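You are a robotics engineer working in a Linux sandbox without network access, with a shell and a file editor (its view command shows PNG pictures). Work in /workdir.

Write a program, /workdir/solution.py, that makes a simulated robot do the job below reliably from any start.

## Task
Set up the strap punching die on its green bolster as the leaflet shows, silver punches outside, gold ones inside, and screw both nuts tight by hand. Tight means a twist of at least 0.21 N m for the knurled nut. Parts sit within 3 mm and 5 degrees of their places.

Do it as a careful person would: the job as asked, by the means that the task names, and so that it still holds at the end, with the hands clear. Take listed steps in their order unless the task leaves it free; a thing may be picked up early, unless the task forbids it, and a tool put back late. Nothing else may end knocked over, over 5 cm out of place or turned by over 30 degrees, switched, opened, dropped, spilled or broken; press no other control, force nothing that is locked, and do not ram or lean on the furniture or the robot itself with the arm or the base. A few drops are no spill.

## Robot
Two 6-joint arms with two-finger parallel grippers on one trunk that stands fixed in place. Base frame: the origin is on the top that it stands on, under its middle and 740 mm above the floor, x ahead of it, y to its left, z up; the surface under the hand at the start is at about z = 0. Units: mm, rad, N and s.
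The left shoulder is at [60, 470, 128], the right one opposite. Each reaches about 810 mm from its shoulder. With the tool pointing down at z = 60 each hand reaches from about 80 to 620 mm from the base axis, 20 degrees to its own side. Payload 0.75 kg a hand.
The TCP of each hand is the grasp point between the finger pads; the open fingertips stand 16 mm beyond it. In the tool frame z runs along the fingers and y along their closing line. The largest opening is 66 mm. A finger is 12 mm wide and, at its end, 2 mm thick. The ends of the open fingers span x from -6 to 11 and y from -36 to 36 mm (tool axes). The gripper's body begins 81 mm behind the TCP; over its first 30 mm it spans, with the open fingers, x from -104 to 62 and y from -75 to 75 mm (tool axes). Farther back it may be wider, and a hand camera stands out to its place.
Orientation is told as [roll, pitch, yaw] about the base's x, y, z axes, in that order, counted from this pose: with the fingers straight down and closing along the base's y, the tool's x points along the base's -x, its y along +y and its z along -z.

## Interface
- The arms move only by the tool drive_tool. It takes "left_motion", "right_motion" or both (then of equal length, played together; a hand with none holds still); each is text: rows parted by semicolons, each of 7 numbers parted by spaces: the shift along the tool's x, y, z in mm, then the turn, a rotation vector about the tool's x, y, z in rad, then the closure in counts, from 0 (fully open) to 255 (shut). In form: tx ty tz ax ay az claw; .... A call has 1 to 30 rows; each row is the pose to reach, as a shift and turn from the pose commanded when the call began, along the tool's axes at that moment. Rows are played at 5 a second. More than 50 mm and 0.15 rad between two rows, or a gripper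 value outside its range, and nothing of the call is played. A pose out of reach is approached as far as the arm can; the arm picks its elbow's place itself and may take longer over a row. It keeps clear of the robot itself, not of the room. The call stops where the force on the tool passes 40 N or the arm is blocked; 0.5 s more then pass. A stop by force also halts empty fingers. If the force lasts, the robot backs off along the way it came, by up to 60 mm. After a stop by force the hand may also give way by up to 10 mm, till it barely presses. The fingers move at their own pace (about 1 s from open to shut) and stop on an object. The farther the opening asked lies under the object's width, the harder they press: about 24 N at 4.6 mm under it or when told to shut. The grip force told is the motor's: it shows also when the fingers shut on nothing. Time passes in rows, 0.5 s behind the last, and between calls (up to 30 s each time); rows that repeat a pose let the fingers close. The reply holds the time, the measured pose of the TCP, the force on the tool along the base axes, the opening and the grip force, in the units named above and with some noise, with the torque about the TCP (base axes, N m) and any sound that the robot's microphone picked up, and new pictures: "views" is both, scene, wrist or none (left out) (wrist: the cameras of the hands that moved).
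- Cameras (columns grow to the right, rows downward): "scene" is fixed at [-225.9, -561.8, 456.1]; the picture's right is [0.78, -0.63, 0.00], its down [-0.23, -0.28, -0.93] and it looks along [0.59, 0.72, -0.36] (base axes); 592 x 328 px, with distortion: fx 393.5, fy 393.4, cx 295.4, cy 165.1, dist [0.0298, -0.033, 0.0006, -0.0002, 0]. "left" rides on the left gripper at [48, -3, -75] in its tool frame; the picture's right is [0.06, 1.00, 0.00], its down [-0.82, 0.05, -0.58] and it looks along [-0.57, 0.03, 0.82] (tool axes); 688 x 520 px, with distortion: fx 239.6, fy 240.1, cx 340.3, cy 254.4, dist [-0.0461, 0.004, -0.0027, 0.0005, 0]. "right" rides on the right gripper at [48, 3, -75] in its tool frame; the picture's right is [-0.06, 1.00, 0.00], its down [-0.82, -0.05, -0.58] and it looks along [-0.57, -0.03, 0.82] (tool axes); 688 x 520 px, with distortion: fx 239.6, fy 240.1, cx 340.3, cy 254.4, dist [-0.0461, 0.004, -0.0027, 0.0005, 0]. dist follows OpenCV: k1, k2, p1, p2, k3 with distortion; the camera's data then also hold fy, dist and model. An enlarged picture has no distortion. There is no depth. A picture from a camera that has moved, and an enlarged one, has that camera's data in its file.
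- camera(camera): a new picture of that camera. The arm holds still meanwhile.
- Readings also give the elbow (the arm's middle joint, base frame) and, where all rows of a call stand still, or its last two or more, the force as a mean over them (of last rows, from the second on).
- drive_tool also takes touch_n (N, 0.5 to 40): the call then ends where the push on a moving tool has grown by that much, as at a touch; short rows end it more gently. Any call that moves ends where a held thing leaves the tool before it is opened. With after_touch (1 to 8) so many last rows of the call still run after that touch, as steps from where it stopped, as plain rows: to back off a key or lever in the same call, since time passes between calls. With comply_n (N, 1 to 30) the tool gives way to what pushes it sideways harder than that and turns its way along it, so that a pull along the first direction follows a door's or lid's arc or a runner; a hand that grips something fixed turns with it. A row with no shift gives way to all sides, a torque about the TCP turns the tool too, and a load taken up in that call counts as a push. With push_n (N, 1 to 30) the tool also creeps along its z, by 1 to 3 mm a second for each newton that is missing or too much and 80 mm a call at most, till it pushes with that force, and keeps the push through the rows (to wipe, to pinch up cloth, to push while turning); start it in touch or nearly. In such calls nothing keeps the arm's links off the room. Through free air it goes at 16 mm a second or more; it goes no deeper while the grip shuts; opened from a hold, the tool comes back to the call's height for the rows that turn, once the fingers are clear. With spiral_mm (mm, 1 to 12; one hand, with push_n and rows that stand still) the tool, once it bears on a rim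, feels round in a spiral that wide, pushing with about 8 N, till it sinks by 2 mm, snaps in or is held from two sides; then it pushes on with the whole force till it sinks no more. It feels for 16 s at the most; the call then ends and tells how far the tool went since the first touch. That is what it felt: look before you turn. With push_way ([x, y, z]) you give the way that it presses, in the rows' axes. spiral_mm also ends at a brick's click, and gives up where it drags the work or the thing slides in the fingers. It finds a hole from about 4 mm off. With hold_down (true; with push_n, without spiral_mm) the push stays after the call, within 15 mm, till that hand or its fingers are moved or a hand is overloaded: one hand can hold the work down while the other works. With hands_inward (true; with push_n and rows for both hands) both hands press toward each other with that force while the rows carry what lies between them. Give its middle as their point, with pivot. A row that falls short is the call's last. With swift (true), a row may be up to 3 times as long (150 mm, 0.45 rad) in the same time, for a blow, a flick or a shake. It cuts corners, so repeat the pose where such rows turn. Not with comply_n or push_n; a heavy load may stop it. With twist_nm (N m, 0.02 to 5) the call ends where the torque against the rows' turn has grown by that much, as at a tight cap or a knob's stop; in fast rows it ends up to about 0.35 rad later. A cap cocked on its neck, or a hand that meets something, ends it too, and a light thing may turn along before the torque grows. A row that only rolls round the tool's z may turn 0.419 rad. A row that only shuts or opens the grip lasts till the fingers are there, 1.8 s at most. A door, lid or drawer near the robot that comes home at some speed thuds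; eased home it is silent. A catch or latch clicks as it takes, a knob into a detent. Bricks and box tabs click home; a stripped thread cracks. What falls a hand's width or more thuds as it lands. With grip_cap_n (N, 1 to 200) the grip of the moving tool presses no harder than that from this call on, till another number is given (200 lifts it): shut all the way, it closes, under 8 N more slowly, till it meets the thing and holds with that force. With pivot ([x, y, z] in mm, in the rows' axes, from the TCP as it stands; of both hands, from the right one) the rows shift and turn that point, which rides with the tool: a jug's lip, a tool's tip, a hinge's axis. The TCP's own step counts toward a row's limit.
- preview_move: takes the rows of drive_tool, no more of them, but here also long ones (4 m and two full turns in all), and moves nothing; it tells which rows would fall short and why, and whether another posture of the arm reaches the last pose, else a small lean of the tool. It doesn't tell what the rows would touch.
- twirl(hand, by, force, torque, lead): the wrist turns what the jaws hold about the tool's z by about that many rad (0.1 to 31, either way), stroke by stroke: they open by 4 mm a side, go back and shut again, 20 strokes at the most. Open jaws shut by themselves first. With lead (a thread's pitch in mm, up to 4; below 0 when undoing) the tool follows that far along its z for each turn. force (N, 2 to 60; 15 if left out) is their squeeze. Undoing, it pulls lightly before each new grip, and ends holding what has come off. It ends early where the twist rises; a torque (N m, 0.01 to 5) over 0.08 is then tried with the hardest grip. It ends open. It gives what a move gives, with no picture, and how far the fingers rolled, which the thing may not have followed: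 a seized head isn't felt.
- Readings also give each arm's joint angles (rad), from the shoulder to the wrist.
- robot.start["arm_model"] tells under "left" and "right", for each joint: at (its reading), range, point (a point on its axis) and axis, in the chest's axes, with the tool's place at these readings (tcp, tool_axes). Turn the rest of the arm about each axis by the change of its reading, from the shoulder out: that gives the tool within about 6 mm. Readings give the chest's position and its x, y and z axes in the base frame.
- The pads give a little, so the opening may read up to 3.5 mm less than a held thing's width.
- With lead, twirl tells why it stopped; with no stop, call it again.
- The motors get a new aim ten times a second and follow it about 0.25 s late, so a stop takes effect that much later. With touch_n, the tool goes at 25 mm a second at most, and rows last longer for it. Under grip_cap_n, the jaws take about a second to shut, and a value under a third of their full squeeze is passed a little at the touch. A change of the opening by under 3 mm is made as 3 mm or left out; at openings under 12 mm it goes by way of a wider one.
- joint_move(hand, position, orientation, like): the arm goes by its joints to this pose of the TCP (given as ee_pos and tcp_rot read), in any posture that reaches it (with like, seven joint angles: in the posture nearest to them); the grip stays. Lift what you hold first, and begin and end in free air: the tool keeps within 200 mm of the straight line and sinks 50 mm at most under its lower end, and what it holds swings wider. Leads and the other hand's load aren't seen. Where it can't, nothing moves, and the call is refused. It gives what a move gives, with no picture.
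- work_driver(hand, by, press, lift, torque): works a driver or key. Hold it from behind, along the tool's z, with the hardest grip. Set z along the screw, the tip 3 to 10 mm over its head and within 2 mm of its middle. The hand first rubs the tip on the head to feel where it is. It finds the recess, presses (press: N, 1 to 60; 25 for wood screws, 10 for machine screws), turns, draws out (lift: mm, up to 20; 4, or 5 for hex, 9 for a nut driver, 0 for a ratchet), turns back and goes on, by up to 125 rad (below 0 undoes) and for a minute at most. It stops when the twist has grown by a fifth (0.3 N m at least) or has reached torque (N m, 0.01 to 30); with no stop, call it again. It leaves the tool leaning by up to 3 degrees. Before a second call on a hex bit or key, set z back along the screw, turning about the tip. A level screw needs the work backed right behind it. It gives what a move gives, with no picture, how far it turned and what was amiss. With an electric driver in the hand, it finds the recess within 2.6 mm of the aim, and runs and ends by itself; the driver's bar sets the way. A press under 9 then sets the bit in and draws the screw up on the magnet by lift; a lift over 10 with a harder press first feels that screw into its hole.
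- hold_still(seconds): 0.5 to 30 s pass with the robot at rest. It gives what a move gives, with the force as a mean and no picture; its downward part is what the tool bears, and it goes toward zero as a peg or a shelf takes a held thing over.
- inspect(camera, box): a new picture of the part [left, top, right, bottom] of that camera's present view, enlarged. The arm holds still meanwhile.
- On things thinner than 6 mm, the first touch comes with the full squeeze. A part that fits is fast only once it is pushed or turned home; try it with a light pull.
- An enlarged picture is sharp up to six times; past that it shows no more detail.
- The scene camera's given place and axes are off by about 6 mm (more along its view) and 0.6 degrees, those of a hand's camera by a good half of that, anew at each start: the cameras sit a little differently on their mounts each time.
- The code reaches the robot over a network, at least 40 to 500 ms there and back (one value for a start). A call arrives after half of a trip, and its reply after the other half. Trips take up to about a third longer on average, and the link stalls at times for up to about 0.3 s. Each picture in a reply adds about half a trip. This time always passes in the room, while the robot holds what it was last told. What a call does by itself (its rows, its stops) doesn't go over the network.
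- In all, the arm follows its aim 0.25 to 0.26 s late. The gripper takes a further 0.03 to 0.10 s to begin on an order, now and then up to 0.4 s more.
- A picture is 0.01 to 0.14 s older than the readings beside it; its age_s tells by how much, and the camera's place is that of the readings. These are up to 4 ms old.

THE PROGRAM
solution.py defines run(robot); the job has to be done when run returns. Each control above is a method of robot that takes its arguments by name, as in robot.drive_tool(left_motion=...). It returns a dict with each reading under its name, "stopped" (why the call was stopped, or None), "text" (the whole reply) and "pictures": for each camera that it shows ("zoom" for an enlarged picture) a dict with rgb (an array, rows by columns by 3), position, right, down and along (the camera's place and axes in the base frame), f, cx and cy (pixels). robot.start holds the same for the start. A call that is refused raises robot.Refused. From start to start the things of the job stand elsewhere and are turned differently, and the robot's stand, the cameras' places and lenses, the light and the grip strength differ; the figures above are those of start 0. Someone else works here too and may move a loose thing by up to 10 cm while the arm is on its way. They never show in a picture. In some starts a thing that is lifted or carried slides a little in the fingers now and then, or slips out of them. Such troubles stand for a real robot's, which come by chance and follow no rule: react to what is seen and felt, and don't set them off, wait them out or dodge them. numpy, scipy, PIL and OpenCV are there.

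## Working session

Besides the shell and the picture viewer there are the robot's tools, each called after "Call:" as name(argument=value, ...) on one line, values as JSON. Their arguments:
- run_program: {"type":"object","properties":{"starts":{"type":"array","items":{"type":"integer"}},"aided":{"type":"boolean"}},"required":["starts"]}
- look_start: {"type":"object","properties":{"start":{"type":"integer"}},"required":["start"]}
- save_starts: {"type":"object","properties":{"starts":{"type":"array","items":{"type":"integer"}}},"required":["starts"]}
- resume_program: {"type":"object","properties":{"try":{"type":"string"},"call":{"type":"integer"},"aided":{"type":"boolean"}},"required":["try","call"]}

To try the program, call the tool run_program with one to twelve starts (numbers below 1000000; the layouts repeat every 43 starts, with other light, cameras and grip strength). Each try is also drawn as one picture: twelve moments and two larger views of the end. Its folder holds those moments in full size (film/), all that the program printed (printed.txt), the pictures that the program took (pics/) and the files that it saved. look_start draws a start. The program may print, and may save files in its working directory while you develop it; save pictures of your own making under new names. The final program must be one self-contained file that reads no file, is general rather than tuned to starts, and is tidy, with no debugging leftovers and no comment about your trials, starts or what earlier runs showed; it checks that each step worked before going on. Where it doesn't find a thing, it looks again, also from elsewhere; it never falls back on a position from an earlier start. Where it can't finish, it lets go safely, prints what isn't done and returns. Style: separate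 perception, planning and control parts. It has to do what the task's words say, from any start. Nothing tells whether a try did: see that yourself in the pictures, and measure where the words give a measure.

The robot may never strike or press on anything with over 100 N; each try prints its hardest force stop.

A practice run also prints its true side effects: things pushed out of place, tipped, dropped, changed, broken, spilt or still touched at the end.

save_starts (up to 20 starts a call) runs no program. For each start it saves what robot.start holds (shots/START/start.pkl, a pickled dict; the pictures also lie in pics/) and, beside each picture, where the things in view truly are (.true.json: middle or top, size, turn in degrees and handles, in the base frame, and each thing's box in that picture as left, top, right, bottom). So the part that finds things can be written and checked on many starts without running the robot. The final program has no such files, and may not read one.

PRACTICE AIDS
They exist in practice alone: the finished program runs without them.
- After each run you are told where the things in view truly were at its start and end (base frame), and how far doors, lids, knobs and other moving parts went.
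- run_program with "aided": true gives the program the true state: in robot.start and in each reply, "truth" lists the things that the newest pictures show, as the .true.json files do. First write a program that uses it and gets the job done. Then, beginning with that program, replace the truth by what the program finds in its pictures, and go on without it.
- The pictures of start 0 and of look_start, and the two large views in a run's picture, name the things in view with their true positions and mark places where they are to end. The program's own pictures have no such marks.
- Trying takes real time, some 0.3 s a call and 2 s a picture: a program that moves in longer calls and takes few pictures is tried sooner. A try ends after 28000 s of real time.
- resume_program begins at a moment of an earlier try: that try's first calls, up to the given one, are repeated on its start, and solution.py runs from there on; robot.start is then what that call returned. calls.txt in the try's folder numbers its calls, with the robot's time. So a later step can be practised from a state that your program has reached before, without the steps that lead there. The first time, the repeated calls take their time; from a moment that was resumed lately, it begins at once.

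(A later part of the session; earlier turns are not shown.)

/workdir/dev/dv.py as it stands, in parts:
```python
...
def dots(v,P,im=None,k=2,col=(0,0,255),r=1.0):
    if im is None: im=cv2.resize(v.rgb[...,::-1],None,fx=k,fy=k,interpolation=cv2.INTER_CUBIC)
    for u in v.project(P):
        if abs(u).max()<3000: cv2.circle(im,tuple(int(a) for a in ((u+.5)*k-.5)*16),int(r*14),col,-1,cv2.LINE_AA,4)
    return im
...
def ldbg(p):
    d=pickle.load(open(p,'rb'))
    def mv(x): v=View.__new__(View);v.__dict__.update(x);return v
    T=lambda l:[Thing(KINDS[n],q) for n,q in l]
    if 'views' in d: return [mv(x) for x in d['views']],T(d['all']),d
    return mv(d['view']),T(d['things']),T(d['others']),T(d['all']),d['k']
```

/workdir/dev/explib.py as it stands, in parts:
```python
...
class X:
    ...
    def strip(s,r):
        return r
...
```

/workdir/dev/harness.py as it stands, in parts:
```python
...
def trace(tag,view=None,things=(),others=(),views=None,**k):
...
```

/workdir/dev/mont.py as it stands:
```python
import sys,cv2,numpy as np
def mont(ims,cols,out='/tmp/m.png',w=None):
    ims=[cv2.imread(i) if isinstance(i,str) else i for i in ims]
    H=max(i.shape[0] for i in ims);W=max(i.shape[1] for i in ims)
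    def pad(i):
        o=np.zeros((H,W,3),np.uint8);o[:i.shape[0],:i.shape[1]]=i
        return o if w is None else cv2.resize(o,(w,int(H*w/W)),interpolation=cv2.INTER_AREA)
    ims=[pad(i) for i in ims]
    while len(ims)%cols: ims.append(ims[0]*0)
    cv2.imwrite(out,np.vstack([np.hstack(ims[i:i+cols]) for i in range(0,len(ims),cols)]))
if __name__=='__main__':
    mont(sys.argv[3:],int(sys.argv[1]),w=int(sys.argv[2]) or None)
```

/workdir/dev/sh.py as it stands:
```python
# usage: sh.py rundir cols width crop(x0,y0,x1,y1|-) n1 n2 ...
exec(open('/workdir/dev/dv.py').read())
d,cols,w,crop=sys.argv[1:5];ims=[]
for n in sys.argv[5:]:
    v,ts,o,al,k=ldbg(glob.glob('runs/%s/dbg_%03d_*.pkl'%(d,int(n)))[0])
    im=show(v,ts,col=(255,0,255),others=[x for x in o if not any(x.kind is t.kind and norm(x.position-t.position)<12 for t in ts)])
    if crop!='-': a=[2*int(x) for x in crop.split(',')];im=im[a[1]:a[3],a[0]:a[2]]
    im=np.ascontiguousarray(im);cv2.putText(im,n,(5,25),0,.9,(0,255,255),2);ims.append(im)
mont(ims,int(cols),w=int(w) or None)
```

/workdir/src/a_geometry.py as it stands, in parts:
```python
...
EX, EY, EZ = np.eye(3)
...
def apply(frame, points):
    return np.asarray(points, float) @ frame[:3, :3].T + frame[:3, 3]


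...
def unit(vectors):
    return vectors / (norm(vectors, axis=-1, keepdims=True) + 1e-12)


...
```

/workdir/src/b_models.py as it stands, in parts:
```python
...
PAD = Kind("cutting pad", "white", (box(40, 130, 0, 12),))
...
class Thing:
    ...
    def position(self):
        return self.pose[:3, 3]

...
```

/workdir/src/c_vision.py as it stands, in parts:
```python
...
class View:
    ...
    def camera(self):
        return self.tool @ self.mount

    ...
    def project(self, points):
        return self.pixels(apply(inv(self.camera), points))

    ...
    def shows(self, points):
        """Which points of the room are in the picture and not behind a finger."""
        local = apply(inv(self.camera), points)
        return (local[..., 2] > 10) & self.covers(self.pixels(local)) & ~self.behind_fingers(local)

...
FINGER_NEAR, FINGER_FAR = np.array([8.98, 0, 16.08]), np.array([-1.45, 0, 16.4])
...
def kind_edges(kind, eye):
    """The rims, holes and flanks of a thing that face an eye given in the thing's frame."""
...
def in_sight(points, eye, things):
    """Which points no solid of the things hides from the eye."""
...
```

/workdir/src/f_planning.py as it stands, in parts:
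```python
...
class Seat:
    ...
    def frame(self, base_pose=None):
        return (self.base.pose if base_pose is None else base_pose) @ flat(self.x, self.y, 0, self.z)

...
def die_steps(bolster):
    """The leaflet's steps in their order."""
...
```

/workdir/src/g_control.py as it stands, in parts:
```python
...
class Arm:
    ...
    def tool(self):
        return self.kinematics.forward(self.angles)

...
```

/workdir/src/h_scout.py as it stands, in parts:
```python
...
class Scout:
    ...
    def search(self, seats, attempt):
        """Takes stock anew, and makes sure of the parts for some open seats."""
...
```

```bash
cd /workdir && cat > dev/t17.py <<'E'
import sys,re,glob,collections
import numpy as np
np.set_printoptions(precision=1,suppress=True,linewidth=200)
S=collections.defaultdict(list)
for d in sorted(glob.glob(sys.argv[1])):
    for l in open(d+'/trace.txt'):
        p=l.split();g=lambda k:re.search(k+r'=(\[[^\]]*\]|\S+)',l).group(1);v=lambda k:np.array([float(x) for x in g(k).strip('[]').split()])
        if p[3]=='plan': kind=re.search(r'kind=(\S+ \S+)',l).group(1)
        if p[3]=='seat': S[kind].append(v('off'));off=v('off')
        if p[3]=='dip' and kind in sys.argv[2:]: print(d[5:8]+d[14:],p[0],kind,'d',g('depth'),'at',v('at')[:2],'tilt',g('tilt'),'seat off',off,'F',g('force'))
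for k,a in S.items(): a=np.array(a);print(k,len(a),'|off| 50/90/100',np.percentile(np.linalg.norm(a[:,:2],axis=1),[50,90,100]),'z',np.percentile(abs(a[:,2]),[50,90,100]))
E
python3 dev/t17.py 'runs/017_start*' 'knurled nut'; python3 dev/t17.py 'runs/017_start9' 'cutting pad' | head -21
```

```text
0170 273 knurled nut d 1.52 at [ 0.1 -0.1] tilt 0.33 seat off [0.2 0.7 0.7] F [-8.8, -15.2, -0.4]
0170 276 knurled nut d 1.56 at [ 0.2 -0.1] tilt 0.35 seat off [0.1 0.7 0.6] F [-7.5, -13.6, 5.9]
0170 282 knurled nut d 2.25 at [0.  0.5] tilt 1.11 seat off [-0.   0.8  0.8] F [-7.4, -14.4, -1.7]
0170 285 knurled nut d 8.31 at [0.7 1.2] tilt 1.06 seat off [0.4 0.7 0.8] F [-5.6, -9.2, 1.0]
0170 377 knurled nut d 2.95 at [-0.1  0.2] tilt 0.27 seat off [ 0.7 -0.3  0.4] F [-7.3, 8.1, 7.5]
0172 309 knurled nut d 1.21 at [ 0.2 -0.5] tilt 0.31 seat off [0.6 0.7 1.1] F [-6.9, -11.1, -0.4]
0172 312 knurled nut d 1.34 at [ 0.2 -0.3] tilt 0.55 seat off [0.3 0.9 1. ] F [-6.4, -11.1, 6.3]
0172 321 knurled nut d 1.75 at [-0.1  0.5] tilt 0.17 seat off [0.5 1.1 1. ] F [-1.0, -1.4, 2.4]
0172 324 knurled nut d 7.72 at [0.5 1. ] tilt 1.18 seat off [0.3 1.1 1.1] F [-1.1, -1.8, 4.9]
0172 446 knurled nut d 7.09 at [0.4 0. ] tilt 0.91 seat off [ 0.7 -0.6  0.5] F [-5.6, 7.4, -2.6]
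0176 312 knurled nut d 6.68 at [1.2 0.8] tilt 0.43 seat off [-0.1  0.5  0.1] F [-3.9, -4.2, -1.5]
0176 560 knurled nut d 0.69 at [-0.2  0.2] tilt 0.16 seat off [0.  0.4 0.2] F [-0.5, -0.2, 1.8]
0176 563 knurled nut d 1.77 at [-0.3  0.2] tilt 0.62 seat off [0.4 0.5 0.3] F [-2.2, -3.6, 7.8]
0176 578 knurled nut d 1.84 at [-0.4  0.1] tilt 0.19 seat off [0.4 0.7 0.1] F [-5.5, -9.1, 1.5]
0176 581 knurled nut d 1.80 at [-0.2  0.5] tilt 0.31 seat off [0.4 0.7 0.1] F [-5.7, -9.0, 8.0]
0176 593 knurled nut d 1.89 at [ 0.7 -0.2] tilt 0.04 seat off [0.3 0.8 0.3] F [-3.1, -5.1, 4.8]
0176 596 knurled nut d 1.89 at [ 0.7 -0.1] tilt 0.32 seat off [0.3 0.8 0.3] F [-6.9, -12.5, 7.0]
0176 611 knurled nut d 1.77 at [ 0.2 -0.2] tilt 0.31 seat off [0.2 1.  0.2] F [-2.7, -5.8, 6.0]
0176 614 knurled nut d 8.30 at [1.3 1.3] tilt 0.68 seat off [0.2 0.7 0.2] F [2.9, 4.5, 11.0]
0177 286 knurled nut d 3.73 at [0.7 0.8] tilt 0.23 seat off [0.3 0.1 0.1] F [-0.4, -0.6, 3.5]
0177 354 knurled nut d 1.94 at [ 0.5 -0.3] tilt 0.33 seat off [-0.5  0.1 -0.4] F [-4.4, -12.1, -0.4]
0177 357 knurled nut d 2.80 at [1. 2.] tilt 0.47 seat off [-0.2  0.1 -0.4] F [1.1, 3.2, 6.1]
0178 326 knurled nut d 4.51 at [0.4 0.5] tilt 0.28 seat off [-0.5 -0.2 -0.4] F [-5.0, -8.1, -0.8]
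0178 406 knurled nut d 7.07 at [0.5 0.2] tilt 0.38 seat off [0.2 0.4 0. ] F [-5.1, -3.2, 1.1]
0179 577 knurled nut d 1.86 at [-0.   0.2] tilt 0.08 seat off [-0.1  0.2  0.1] F [-3.3, -5.6, 2.8]
0179 580 knurled nut d 1.93 at [0.1 0.5] tilt 0.35 seat off [-0.2  0.2  0.1] F [-4.2, -7.0, 7.8]
0179 589 knurled nut d 2.00 at [ 0.3 -0.9] tilt 0.25 seat off [-0.3  0.2  0.1] F [-6.9, -10.9, 1.0]
0179 592 knurled nut d 1.95 at [ 0.3 -0.9] tilt 0.14 seat off [-0.2  0.2  0.2] F [-2.2, -4.7, 9.7]
0179 598 knurled nut d 2.06 at [-0.2 -0.5] tilt 0.15 seat off [-0.2  0.   0.3] F [-8.0, -13.9, -0.2]
0179 601 knurled nut d 2.06 at [-0.1 -0.4] tilt 0.16 seat off [-0.2  0.2  0.1] F [-5.8, -8.9, 6.9]
0179 613 knurled nut d 2.00 at [-0.2  0.6] tilt 0.20 seat off [-0.2  0.1  0.1] F [0.2, 0.9, 6.8]
0179 616 knurled nut d 8.33 at [1.  1.2] tilt 1.13 seat off [-0.1  0.1  0.3] F [-5.0, -8.2, 2.3]
0179 695 knurled nut d 5.77 at [0.8 0.5] tilt 0.08 seat off [ 0.5  0.1 -0.1] F [0.6, -0.3, 3.0]
cutting pad 71 |off| 50/90/100 [0.9 1.1 1.5] z [0.2 0.5 1. ]
gauge peg 57 |off| 50/90/100 [0.7 1.2 1.6] z [0.2 1.2 1.8]
spacer bush 42 |off| 50/90/100 [0.5 0.7 0.9] z [0.4 0.9 1.6]
guide plate 19 |off| 50/90/100 [0.4 0.8 0.9] z [0.2 0.7 0.7]
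gold punch 46 |off| 50/90/100 [0.7 1.2 1.7] z [0.3 0.7 1.1]
silver punch 55 |off| 50/90/100 [0.8 1.4 1.7] z [0.2 0.7 1. ]
die spring 42 |off| 50/90/100 [0.4 0.7 0.9] z [0.2 0.7 1.1]
striker bar 26 |off| 50/90/100 [0.4 0.9 1. ] z [0.1 0.8 0.9]
knurled nut 85 |off| 50/90/100 [0.5 0.8 1.2] z [0.2 0.8 1.1]
screw nut 138 |off| 50/90/100 [0.6 2.8 4.6] z [0.3 1.1 2.3]
0179 30 cutting pad d 1.79 at [-0.5  0.1] tilt 0.05 seat off [-0.   1.1  0.1] F [-3.3, -1.6, 9.6]
0179 33 cutting pad d 1.65 at [-0.5  0.1] tilt 0.15 seat off [0.1 1.1 0.2] F [-7.8, -8.9, 15.7]
0179 42 cutting pad d 1.37 at [ 0.2 -0.1] tilt 0.44 seat off [-0.2  0.9  0.2] F [-5.7, -7.3, 7.8]
0179 45 cutting pad d 1.28 at [ 0.2 -0.1] tilt 0.50 seat off [0.  1.1 0. ] F [-4.7, -7.6, 15.5]
0179 51 cutting pad d 1.68 at [-0.5 -0.6] tilt 0.12 seat off [0.1 0.9 0.2] F [-4.5, -8.4, 5.4]
0179 54 cutting pad d 1.40 at [-0.5 -0.5] tilt 0.39 seat off [-0.2  0.9  0.1] F [-7.3, -9.3, 15.5]
0179 72 cutting pad d 1.36 at [ 0.5 -0.2] tilt 0.41 seat off [0.1 0.9 0.1] F [-1.2, -1.4, 7.7]
0179 75 cutting pad d 1.42 at [ 0.5 -0.1] tilt 0.40 seat off [0.1 0.9 0.2] F [-7.3, -9.3, 13.8]
0179 96 cutting pad d 1.66 at [-0.5  0.4] tilt 0.15 seat off [-0.   0.9  0.1] F [-3.9, -4.4, 9.6]
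0179 99 cutting pad d 1.47 at [-0.5  0.5] tilt 0.30 seat off [ 0.1  1.1 -0.1] F [-5.6, -7.8, 16.5]
0179 117 cutting pad d 1.52 at [ 0.5 -0.1] tilt 0.25 seat off [0.1 0.8 0.2] F [-6.2, -8.3, 4.5]
0179 120 cutting pad d 1.24 at [ 0.5 -0. ] tilt 0.52 seat off [0.2 0.8 0.2] F [-8.1, -10.7, 15.3]
0179 126 cutting pad d 1.05 at [0.7 0.8] tilt 0.14 seat off [-0.1  1.   0.3] F [0.6, -1.0, 6.0]
0179 129 cutting pad d 1.34 at [0.6 0.7] tilt 0.39 seat off [0.1 1.  0.2] F [-8.1, -10.1, 13.0]
0179 153 cutting pad d 1.70 at [-0.1  0.5] tilt 0.02 seat off [-0.   1.   0.3] F [-2.6, -3.1, 8.2]
0179 156 cutting pad d 1.62 at [-0.1  0.4] tilt 0.13 seat off [-0.   0.8  0.1] F [-6.4, -9.4, 14.2]
0179 165 cutting pad d 0.48 at [1.9 0.6] tilt 0.21 seat off [0.1 1.1 0.1] F [-6.4, -9.5, 6.4]
0179 168 cutting pad d 0.49 at [1.9 0.7] tilt 0.21 seat off [0.1 0.9 0.3] F [-7.3, -9.1, 14.7]
0179 207 cutting pad d 4.37 at [-0.  -0.1] tilt 0.15 seat off [-0.   0.9  0.3] F [-0.3, -1.0, 5.8]
cutting pad 54 |off| 50/90/100 [0.9 1.1 1.1] z [0.2 0.4 0.7]
gauge peg 8 |off| 50/90/100 [0.6 0.7 0.8] z [0.3 0.5 0.5]
```

```bash
cd /workdir && sed -n '15,24p' runs/017_start9/trace.txt | cut -c1-200; cat > dev/t18.py <<'E'
exec(open('/workdir/dev/dv.py').read())
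import re,collections
S=collections.defaultdict(list);T=collections.defaultdict(list)
for d in sorted(glob.glob('runs/01[57]_start*')):
    for l in open(d+'/trace.txt'):
        p=l.split();g=lambda k:re.search(k+r'=(\[[^\]]*\]|\S+)',l).group(1)
        if p[3]=='hand': hn=int(p[0])
        if p[3]=='seat': sn=int(p[0])
        if p[3]=='dip':
            v,ts,o,al,k=ldbg(glob.glob(d+'/dbg_%03d_hand.pkl'%hn)[0]);t=ts[0]
            tips=min(apply(inv(t.pose)@v.tool,c)[2] for c in(FINGER_NEAR,FINGER_FAR))
            if t.kind is PAD: T[d[5:8]+d[14:]].append((round(tips,1),float(g('depth'))))
            if float(g('depth'))>4:
                v2,ts2,_,_,k2=ldbg(glob.glob(d+'/dbg_%03d_seat.pkl'%sn)[0])
                seats=[s for st in die_steps(al[0]) for s in st if s.kind is t.kind];seat=min(seats,key=lambda s:norm(s.frame()[:2,3]-t.position[:2]))
                e=t.position-(seat.frame()[:3,3]+k2['off']);h=unit(v.tool[:3,0]*(1,1,0));S[t.kind.name].append((e@h,e@np.cross(h,EZ),v.hand=='left'))
for k,a in S.items():
    a=np.array(a);print(k,len(a),'toward camera %.2f +- %.2f'%(a[:,0].mean(),a[:,0].std()),'tool y: left',a[a[:,2]>0,1].mean().round(2) if a[:,2].any() else '-','right',a[a[:,2]==0,1].mean().round(2) if (a[:,2]==0).any() else '-','sd %.2f'%a[:,1].std())
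for k,a in T.items(): print(k,a[:3])
E
python3 dev/t18.py 2>&1 | tail -24
```

```text
15 c55 t107 plan kind=cutting pad y=0 cost=0.15 to=[ 316.87 -113.36   18.  ] drag=False tilts=[0. 0.] how=('right', 0)
16 c60 t151 pick support=1.00 clarity=0.75 moved=[ 0.52  0.36 -0.9 ]
17 c63 t156 pick support=1.00 clarity=0.75 moved=[-0.31  0.35 -0.76]
18 c64 t158 down miss=[ 0.65  0.11 -1.28]
19 c65 t158 pick support=1.00 clarity=0.73 moved=[ 0.03  0.2  -0.47]
20 c66 t160 grip opening=39.00 miss=[ 0.25 -0.49 -3.38]
21 c68 t162 hand support=1.00 sought=78 hold=None change=[-0.09 -0.12 -0.22  0.02 -0.09  0.06]
22 c72 t173 hand support=1.00 sought=79 hold=None change=[ 0.14 -0.12 -0.06  0.08  0.12 -0.02]
23 c72 t173 seat off=[0.   0.84 0.42]
24 c72 t173 line error=0.64 miss=[-0.48 -0.41  0.04  0.09  0.   -0.01] dq=[-1.7   1.77  1.04 -0.56 -1.21 -2.16]
cutting pad 6 toward camera 0.28 +- 0.29 tool y: left -0.4 right 0.13 sd 0.33
spacer bush 19 toward camera 0.40 +- 0.76 tool y: left 0.13 right -0.25 sd 0.52
guide plate 9 toward camera 0.68 +- 0.89 tool y: left -0.58 right 0.36 sd 0.64
gold punch 19 toward camera 0.54 +- 0.41 tool y: left - right 0.3 sd 0.37
silver punch 17 toward camera 0.33 +- 0.28 tool y: left - right 0.45 sd 0.28
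die spring 17 toward camera 0.60 +- 0.70 tool y: left -0.01 right -0.24 sd 0.61
striker bar 10 toward camera 0.09 +- 0.58 tool y: left -0.41 right 0.17 sd 0.75
knurled nut 16 toward camera -1.08 +- 0.42 tool y: left 0.28 right -0.15 sd 0.28
gauge peg 17 toward camera 0.03 +- 0.33 tool y: left - right 0.16 sd 0.28
0150 [(np.float64(5.0), 4.26)]
0151 [(np.float64(4.3), 4.2)]
0153 [(np.float64(2.9), 2.92)]
0154 [(np.float64(5.6), 2.7)]
0155 [(np.float64(4.4), 1.84), (np.float64(4.1), 4.56)]
0157 [(np.float64(9.0), 2.71)]
0170 [(np.float64(3.7), 3.08)]
0172 [(np.float64(3.6), 3.04)]
0176 [(np.float64(5.6), 4.31)]
0177 [(np.float64(4.2), 3.64)]
0178 [(np.float64(8.9), 4.88)]
0179 [(np.float64(1.7), 1.79), (np.float64(1.5), 1.65), (np.float64(1.8), 1.37)]
```

```bash
cd /workdir && grep -n " hand " runs/017_start9/trace.txt | awk -F: '$1>573 && $1<616{print $1}' | tr '\n' ' '; python3 dev/sh.py 017_start9 3 520 270,170,410,290 575 614 621 ; cp /tmp/m.png /tmp/m1.png; python3 dev/sh.py 017_start0 3 520 270,170,410,290 271 283 290; python3 -c "
import cv2,numpy as np
cv2.imwrite('/tmp/m.png',np.vstack([cv2.imread('/tmp/m1.png'),cv2.imread('/tmp/m.png')]))"
```

```text
575 578 581 584 587 590 593 596 599 602 605 608 611 614 Traceback (most recent call last):
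  File "/workdir/dev/sh.py", line 5, in <module>
    v,ts,o,al,k=ldbg(glob.glob('runs/%s/dbg_%03d_*.pkl'%(d,int(n)))[0])
                     ~~~~~~~~~~~~~~~~~~~~~~~~~~~~~~~~~~~~~~~~~~~~~~^^^
IndexError: list index out of range
Traceback (most recent call last):
  File "/workdir/dev/sh.py", line 5, in <module>
    v,ts,o,al,k=ldbg(glob.glob('runs/%s/dbg_%03d_*.pkl'%(d,int(n)))[0])
                     ~~~~~~~~~~~~~~~~~~~~~~~~~~~~~~~~~~~~~~~~~~~~~~^^^
IndexError: list index out of range
```

View /tmp/m.png

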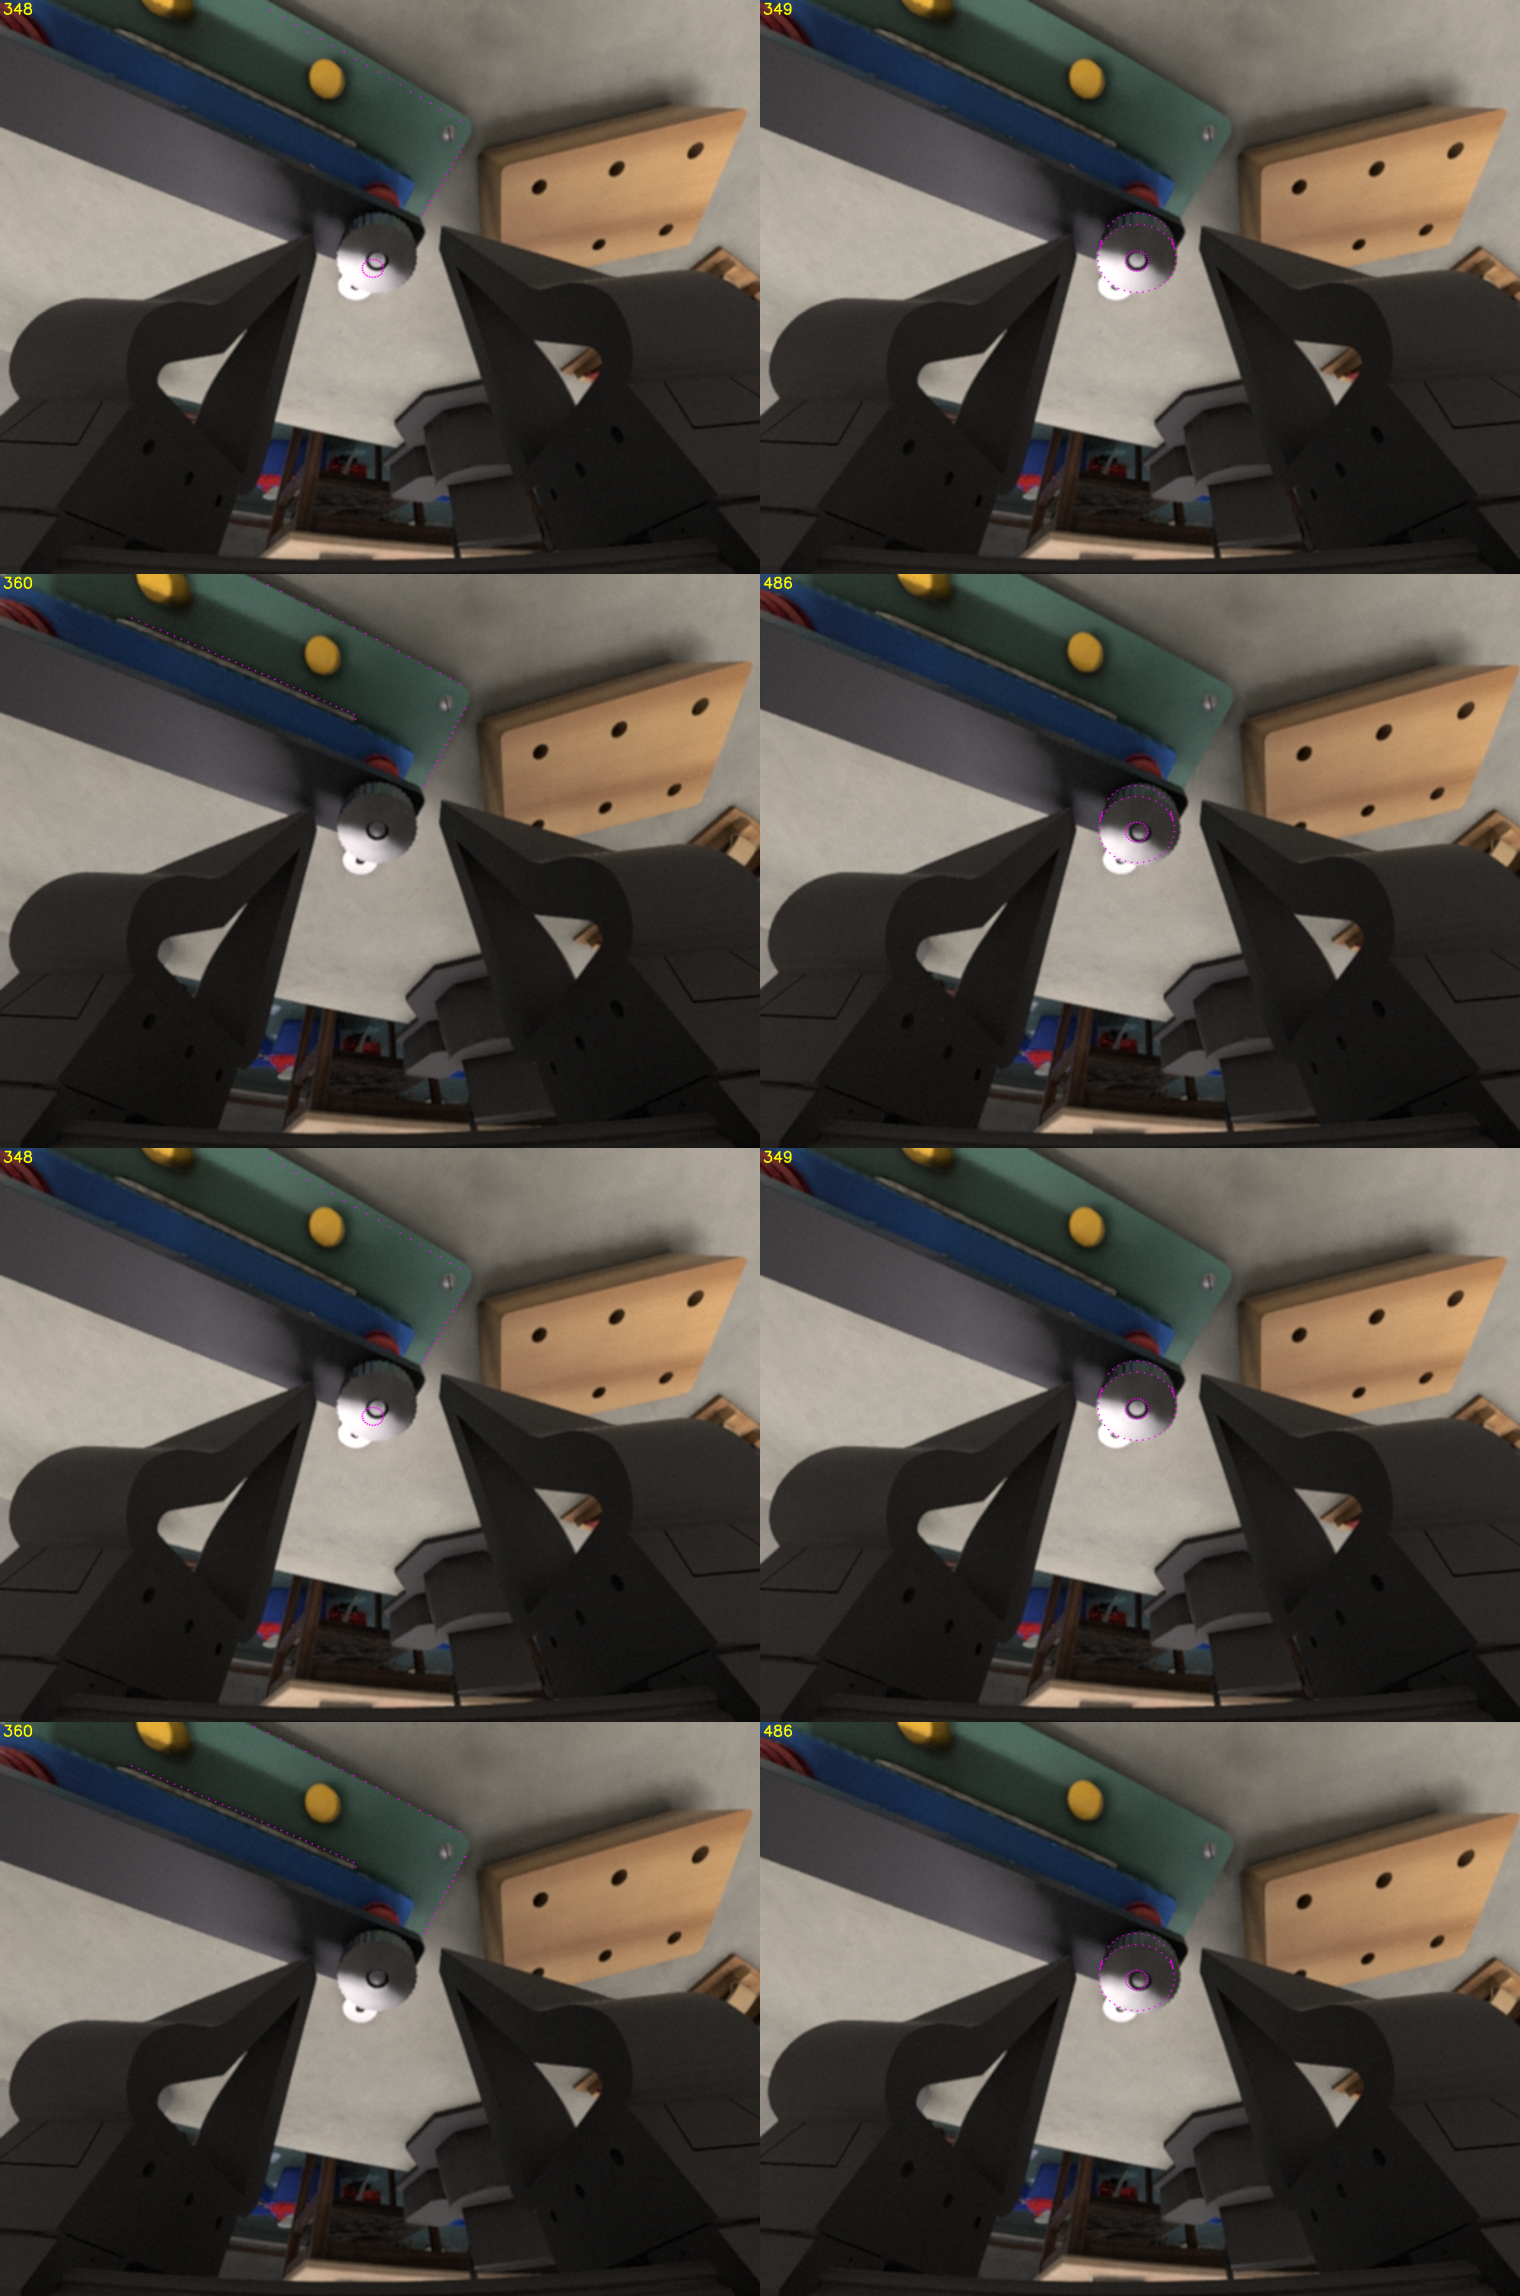

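```bash
cd /workdir && rm /tmp/m.png; cat > dev/t19.py <<'E'
exec(open('/workdir/dev/dv.py').read())
ims=[]
for d,n in(('017_start9',575),('017_start9',614),('017_start0',283)):
    v,ts,o,al,k=ldbg(glob.glob('runs/%s/dbg_%03d_*.pkl'%(d,n))[0]);t=ts[0];eye=v.camera[:3,3]
    P=apply(t.pose,kind_edges(t.kind,apply(inv(t.pose),eye)).points);P=P[v.shows(P)];P=P[in_sight(P,eye,[t])]
    im=dots(v,P,None,5,(255,0,255),1.5);c=(v.project(t.middle)*5).astype(int);ims.append(im[c[1]-230:c[1]+230,c[0]-230:c[0]+230])
cv2.imwrite('/tmp/m.png',np.hstack(ims))
E
python3 dev/t19.py
```

```text
(no output)
```

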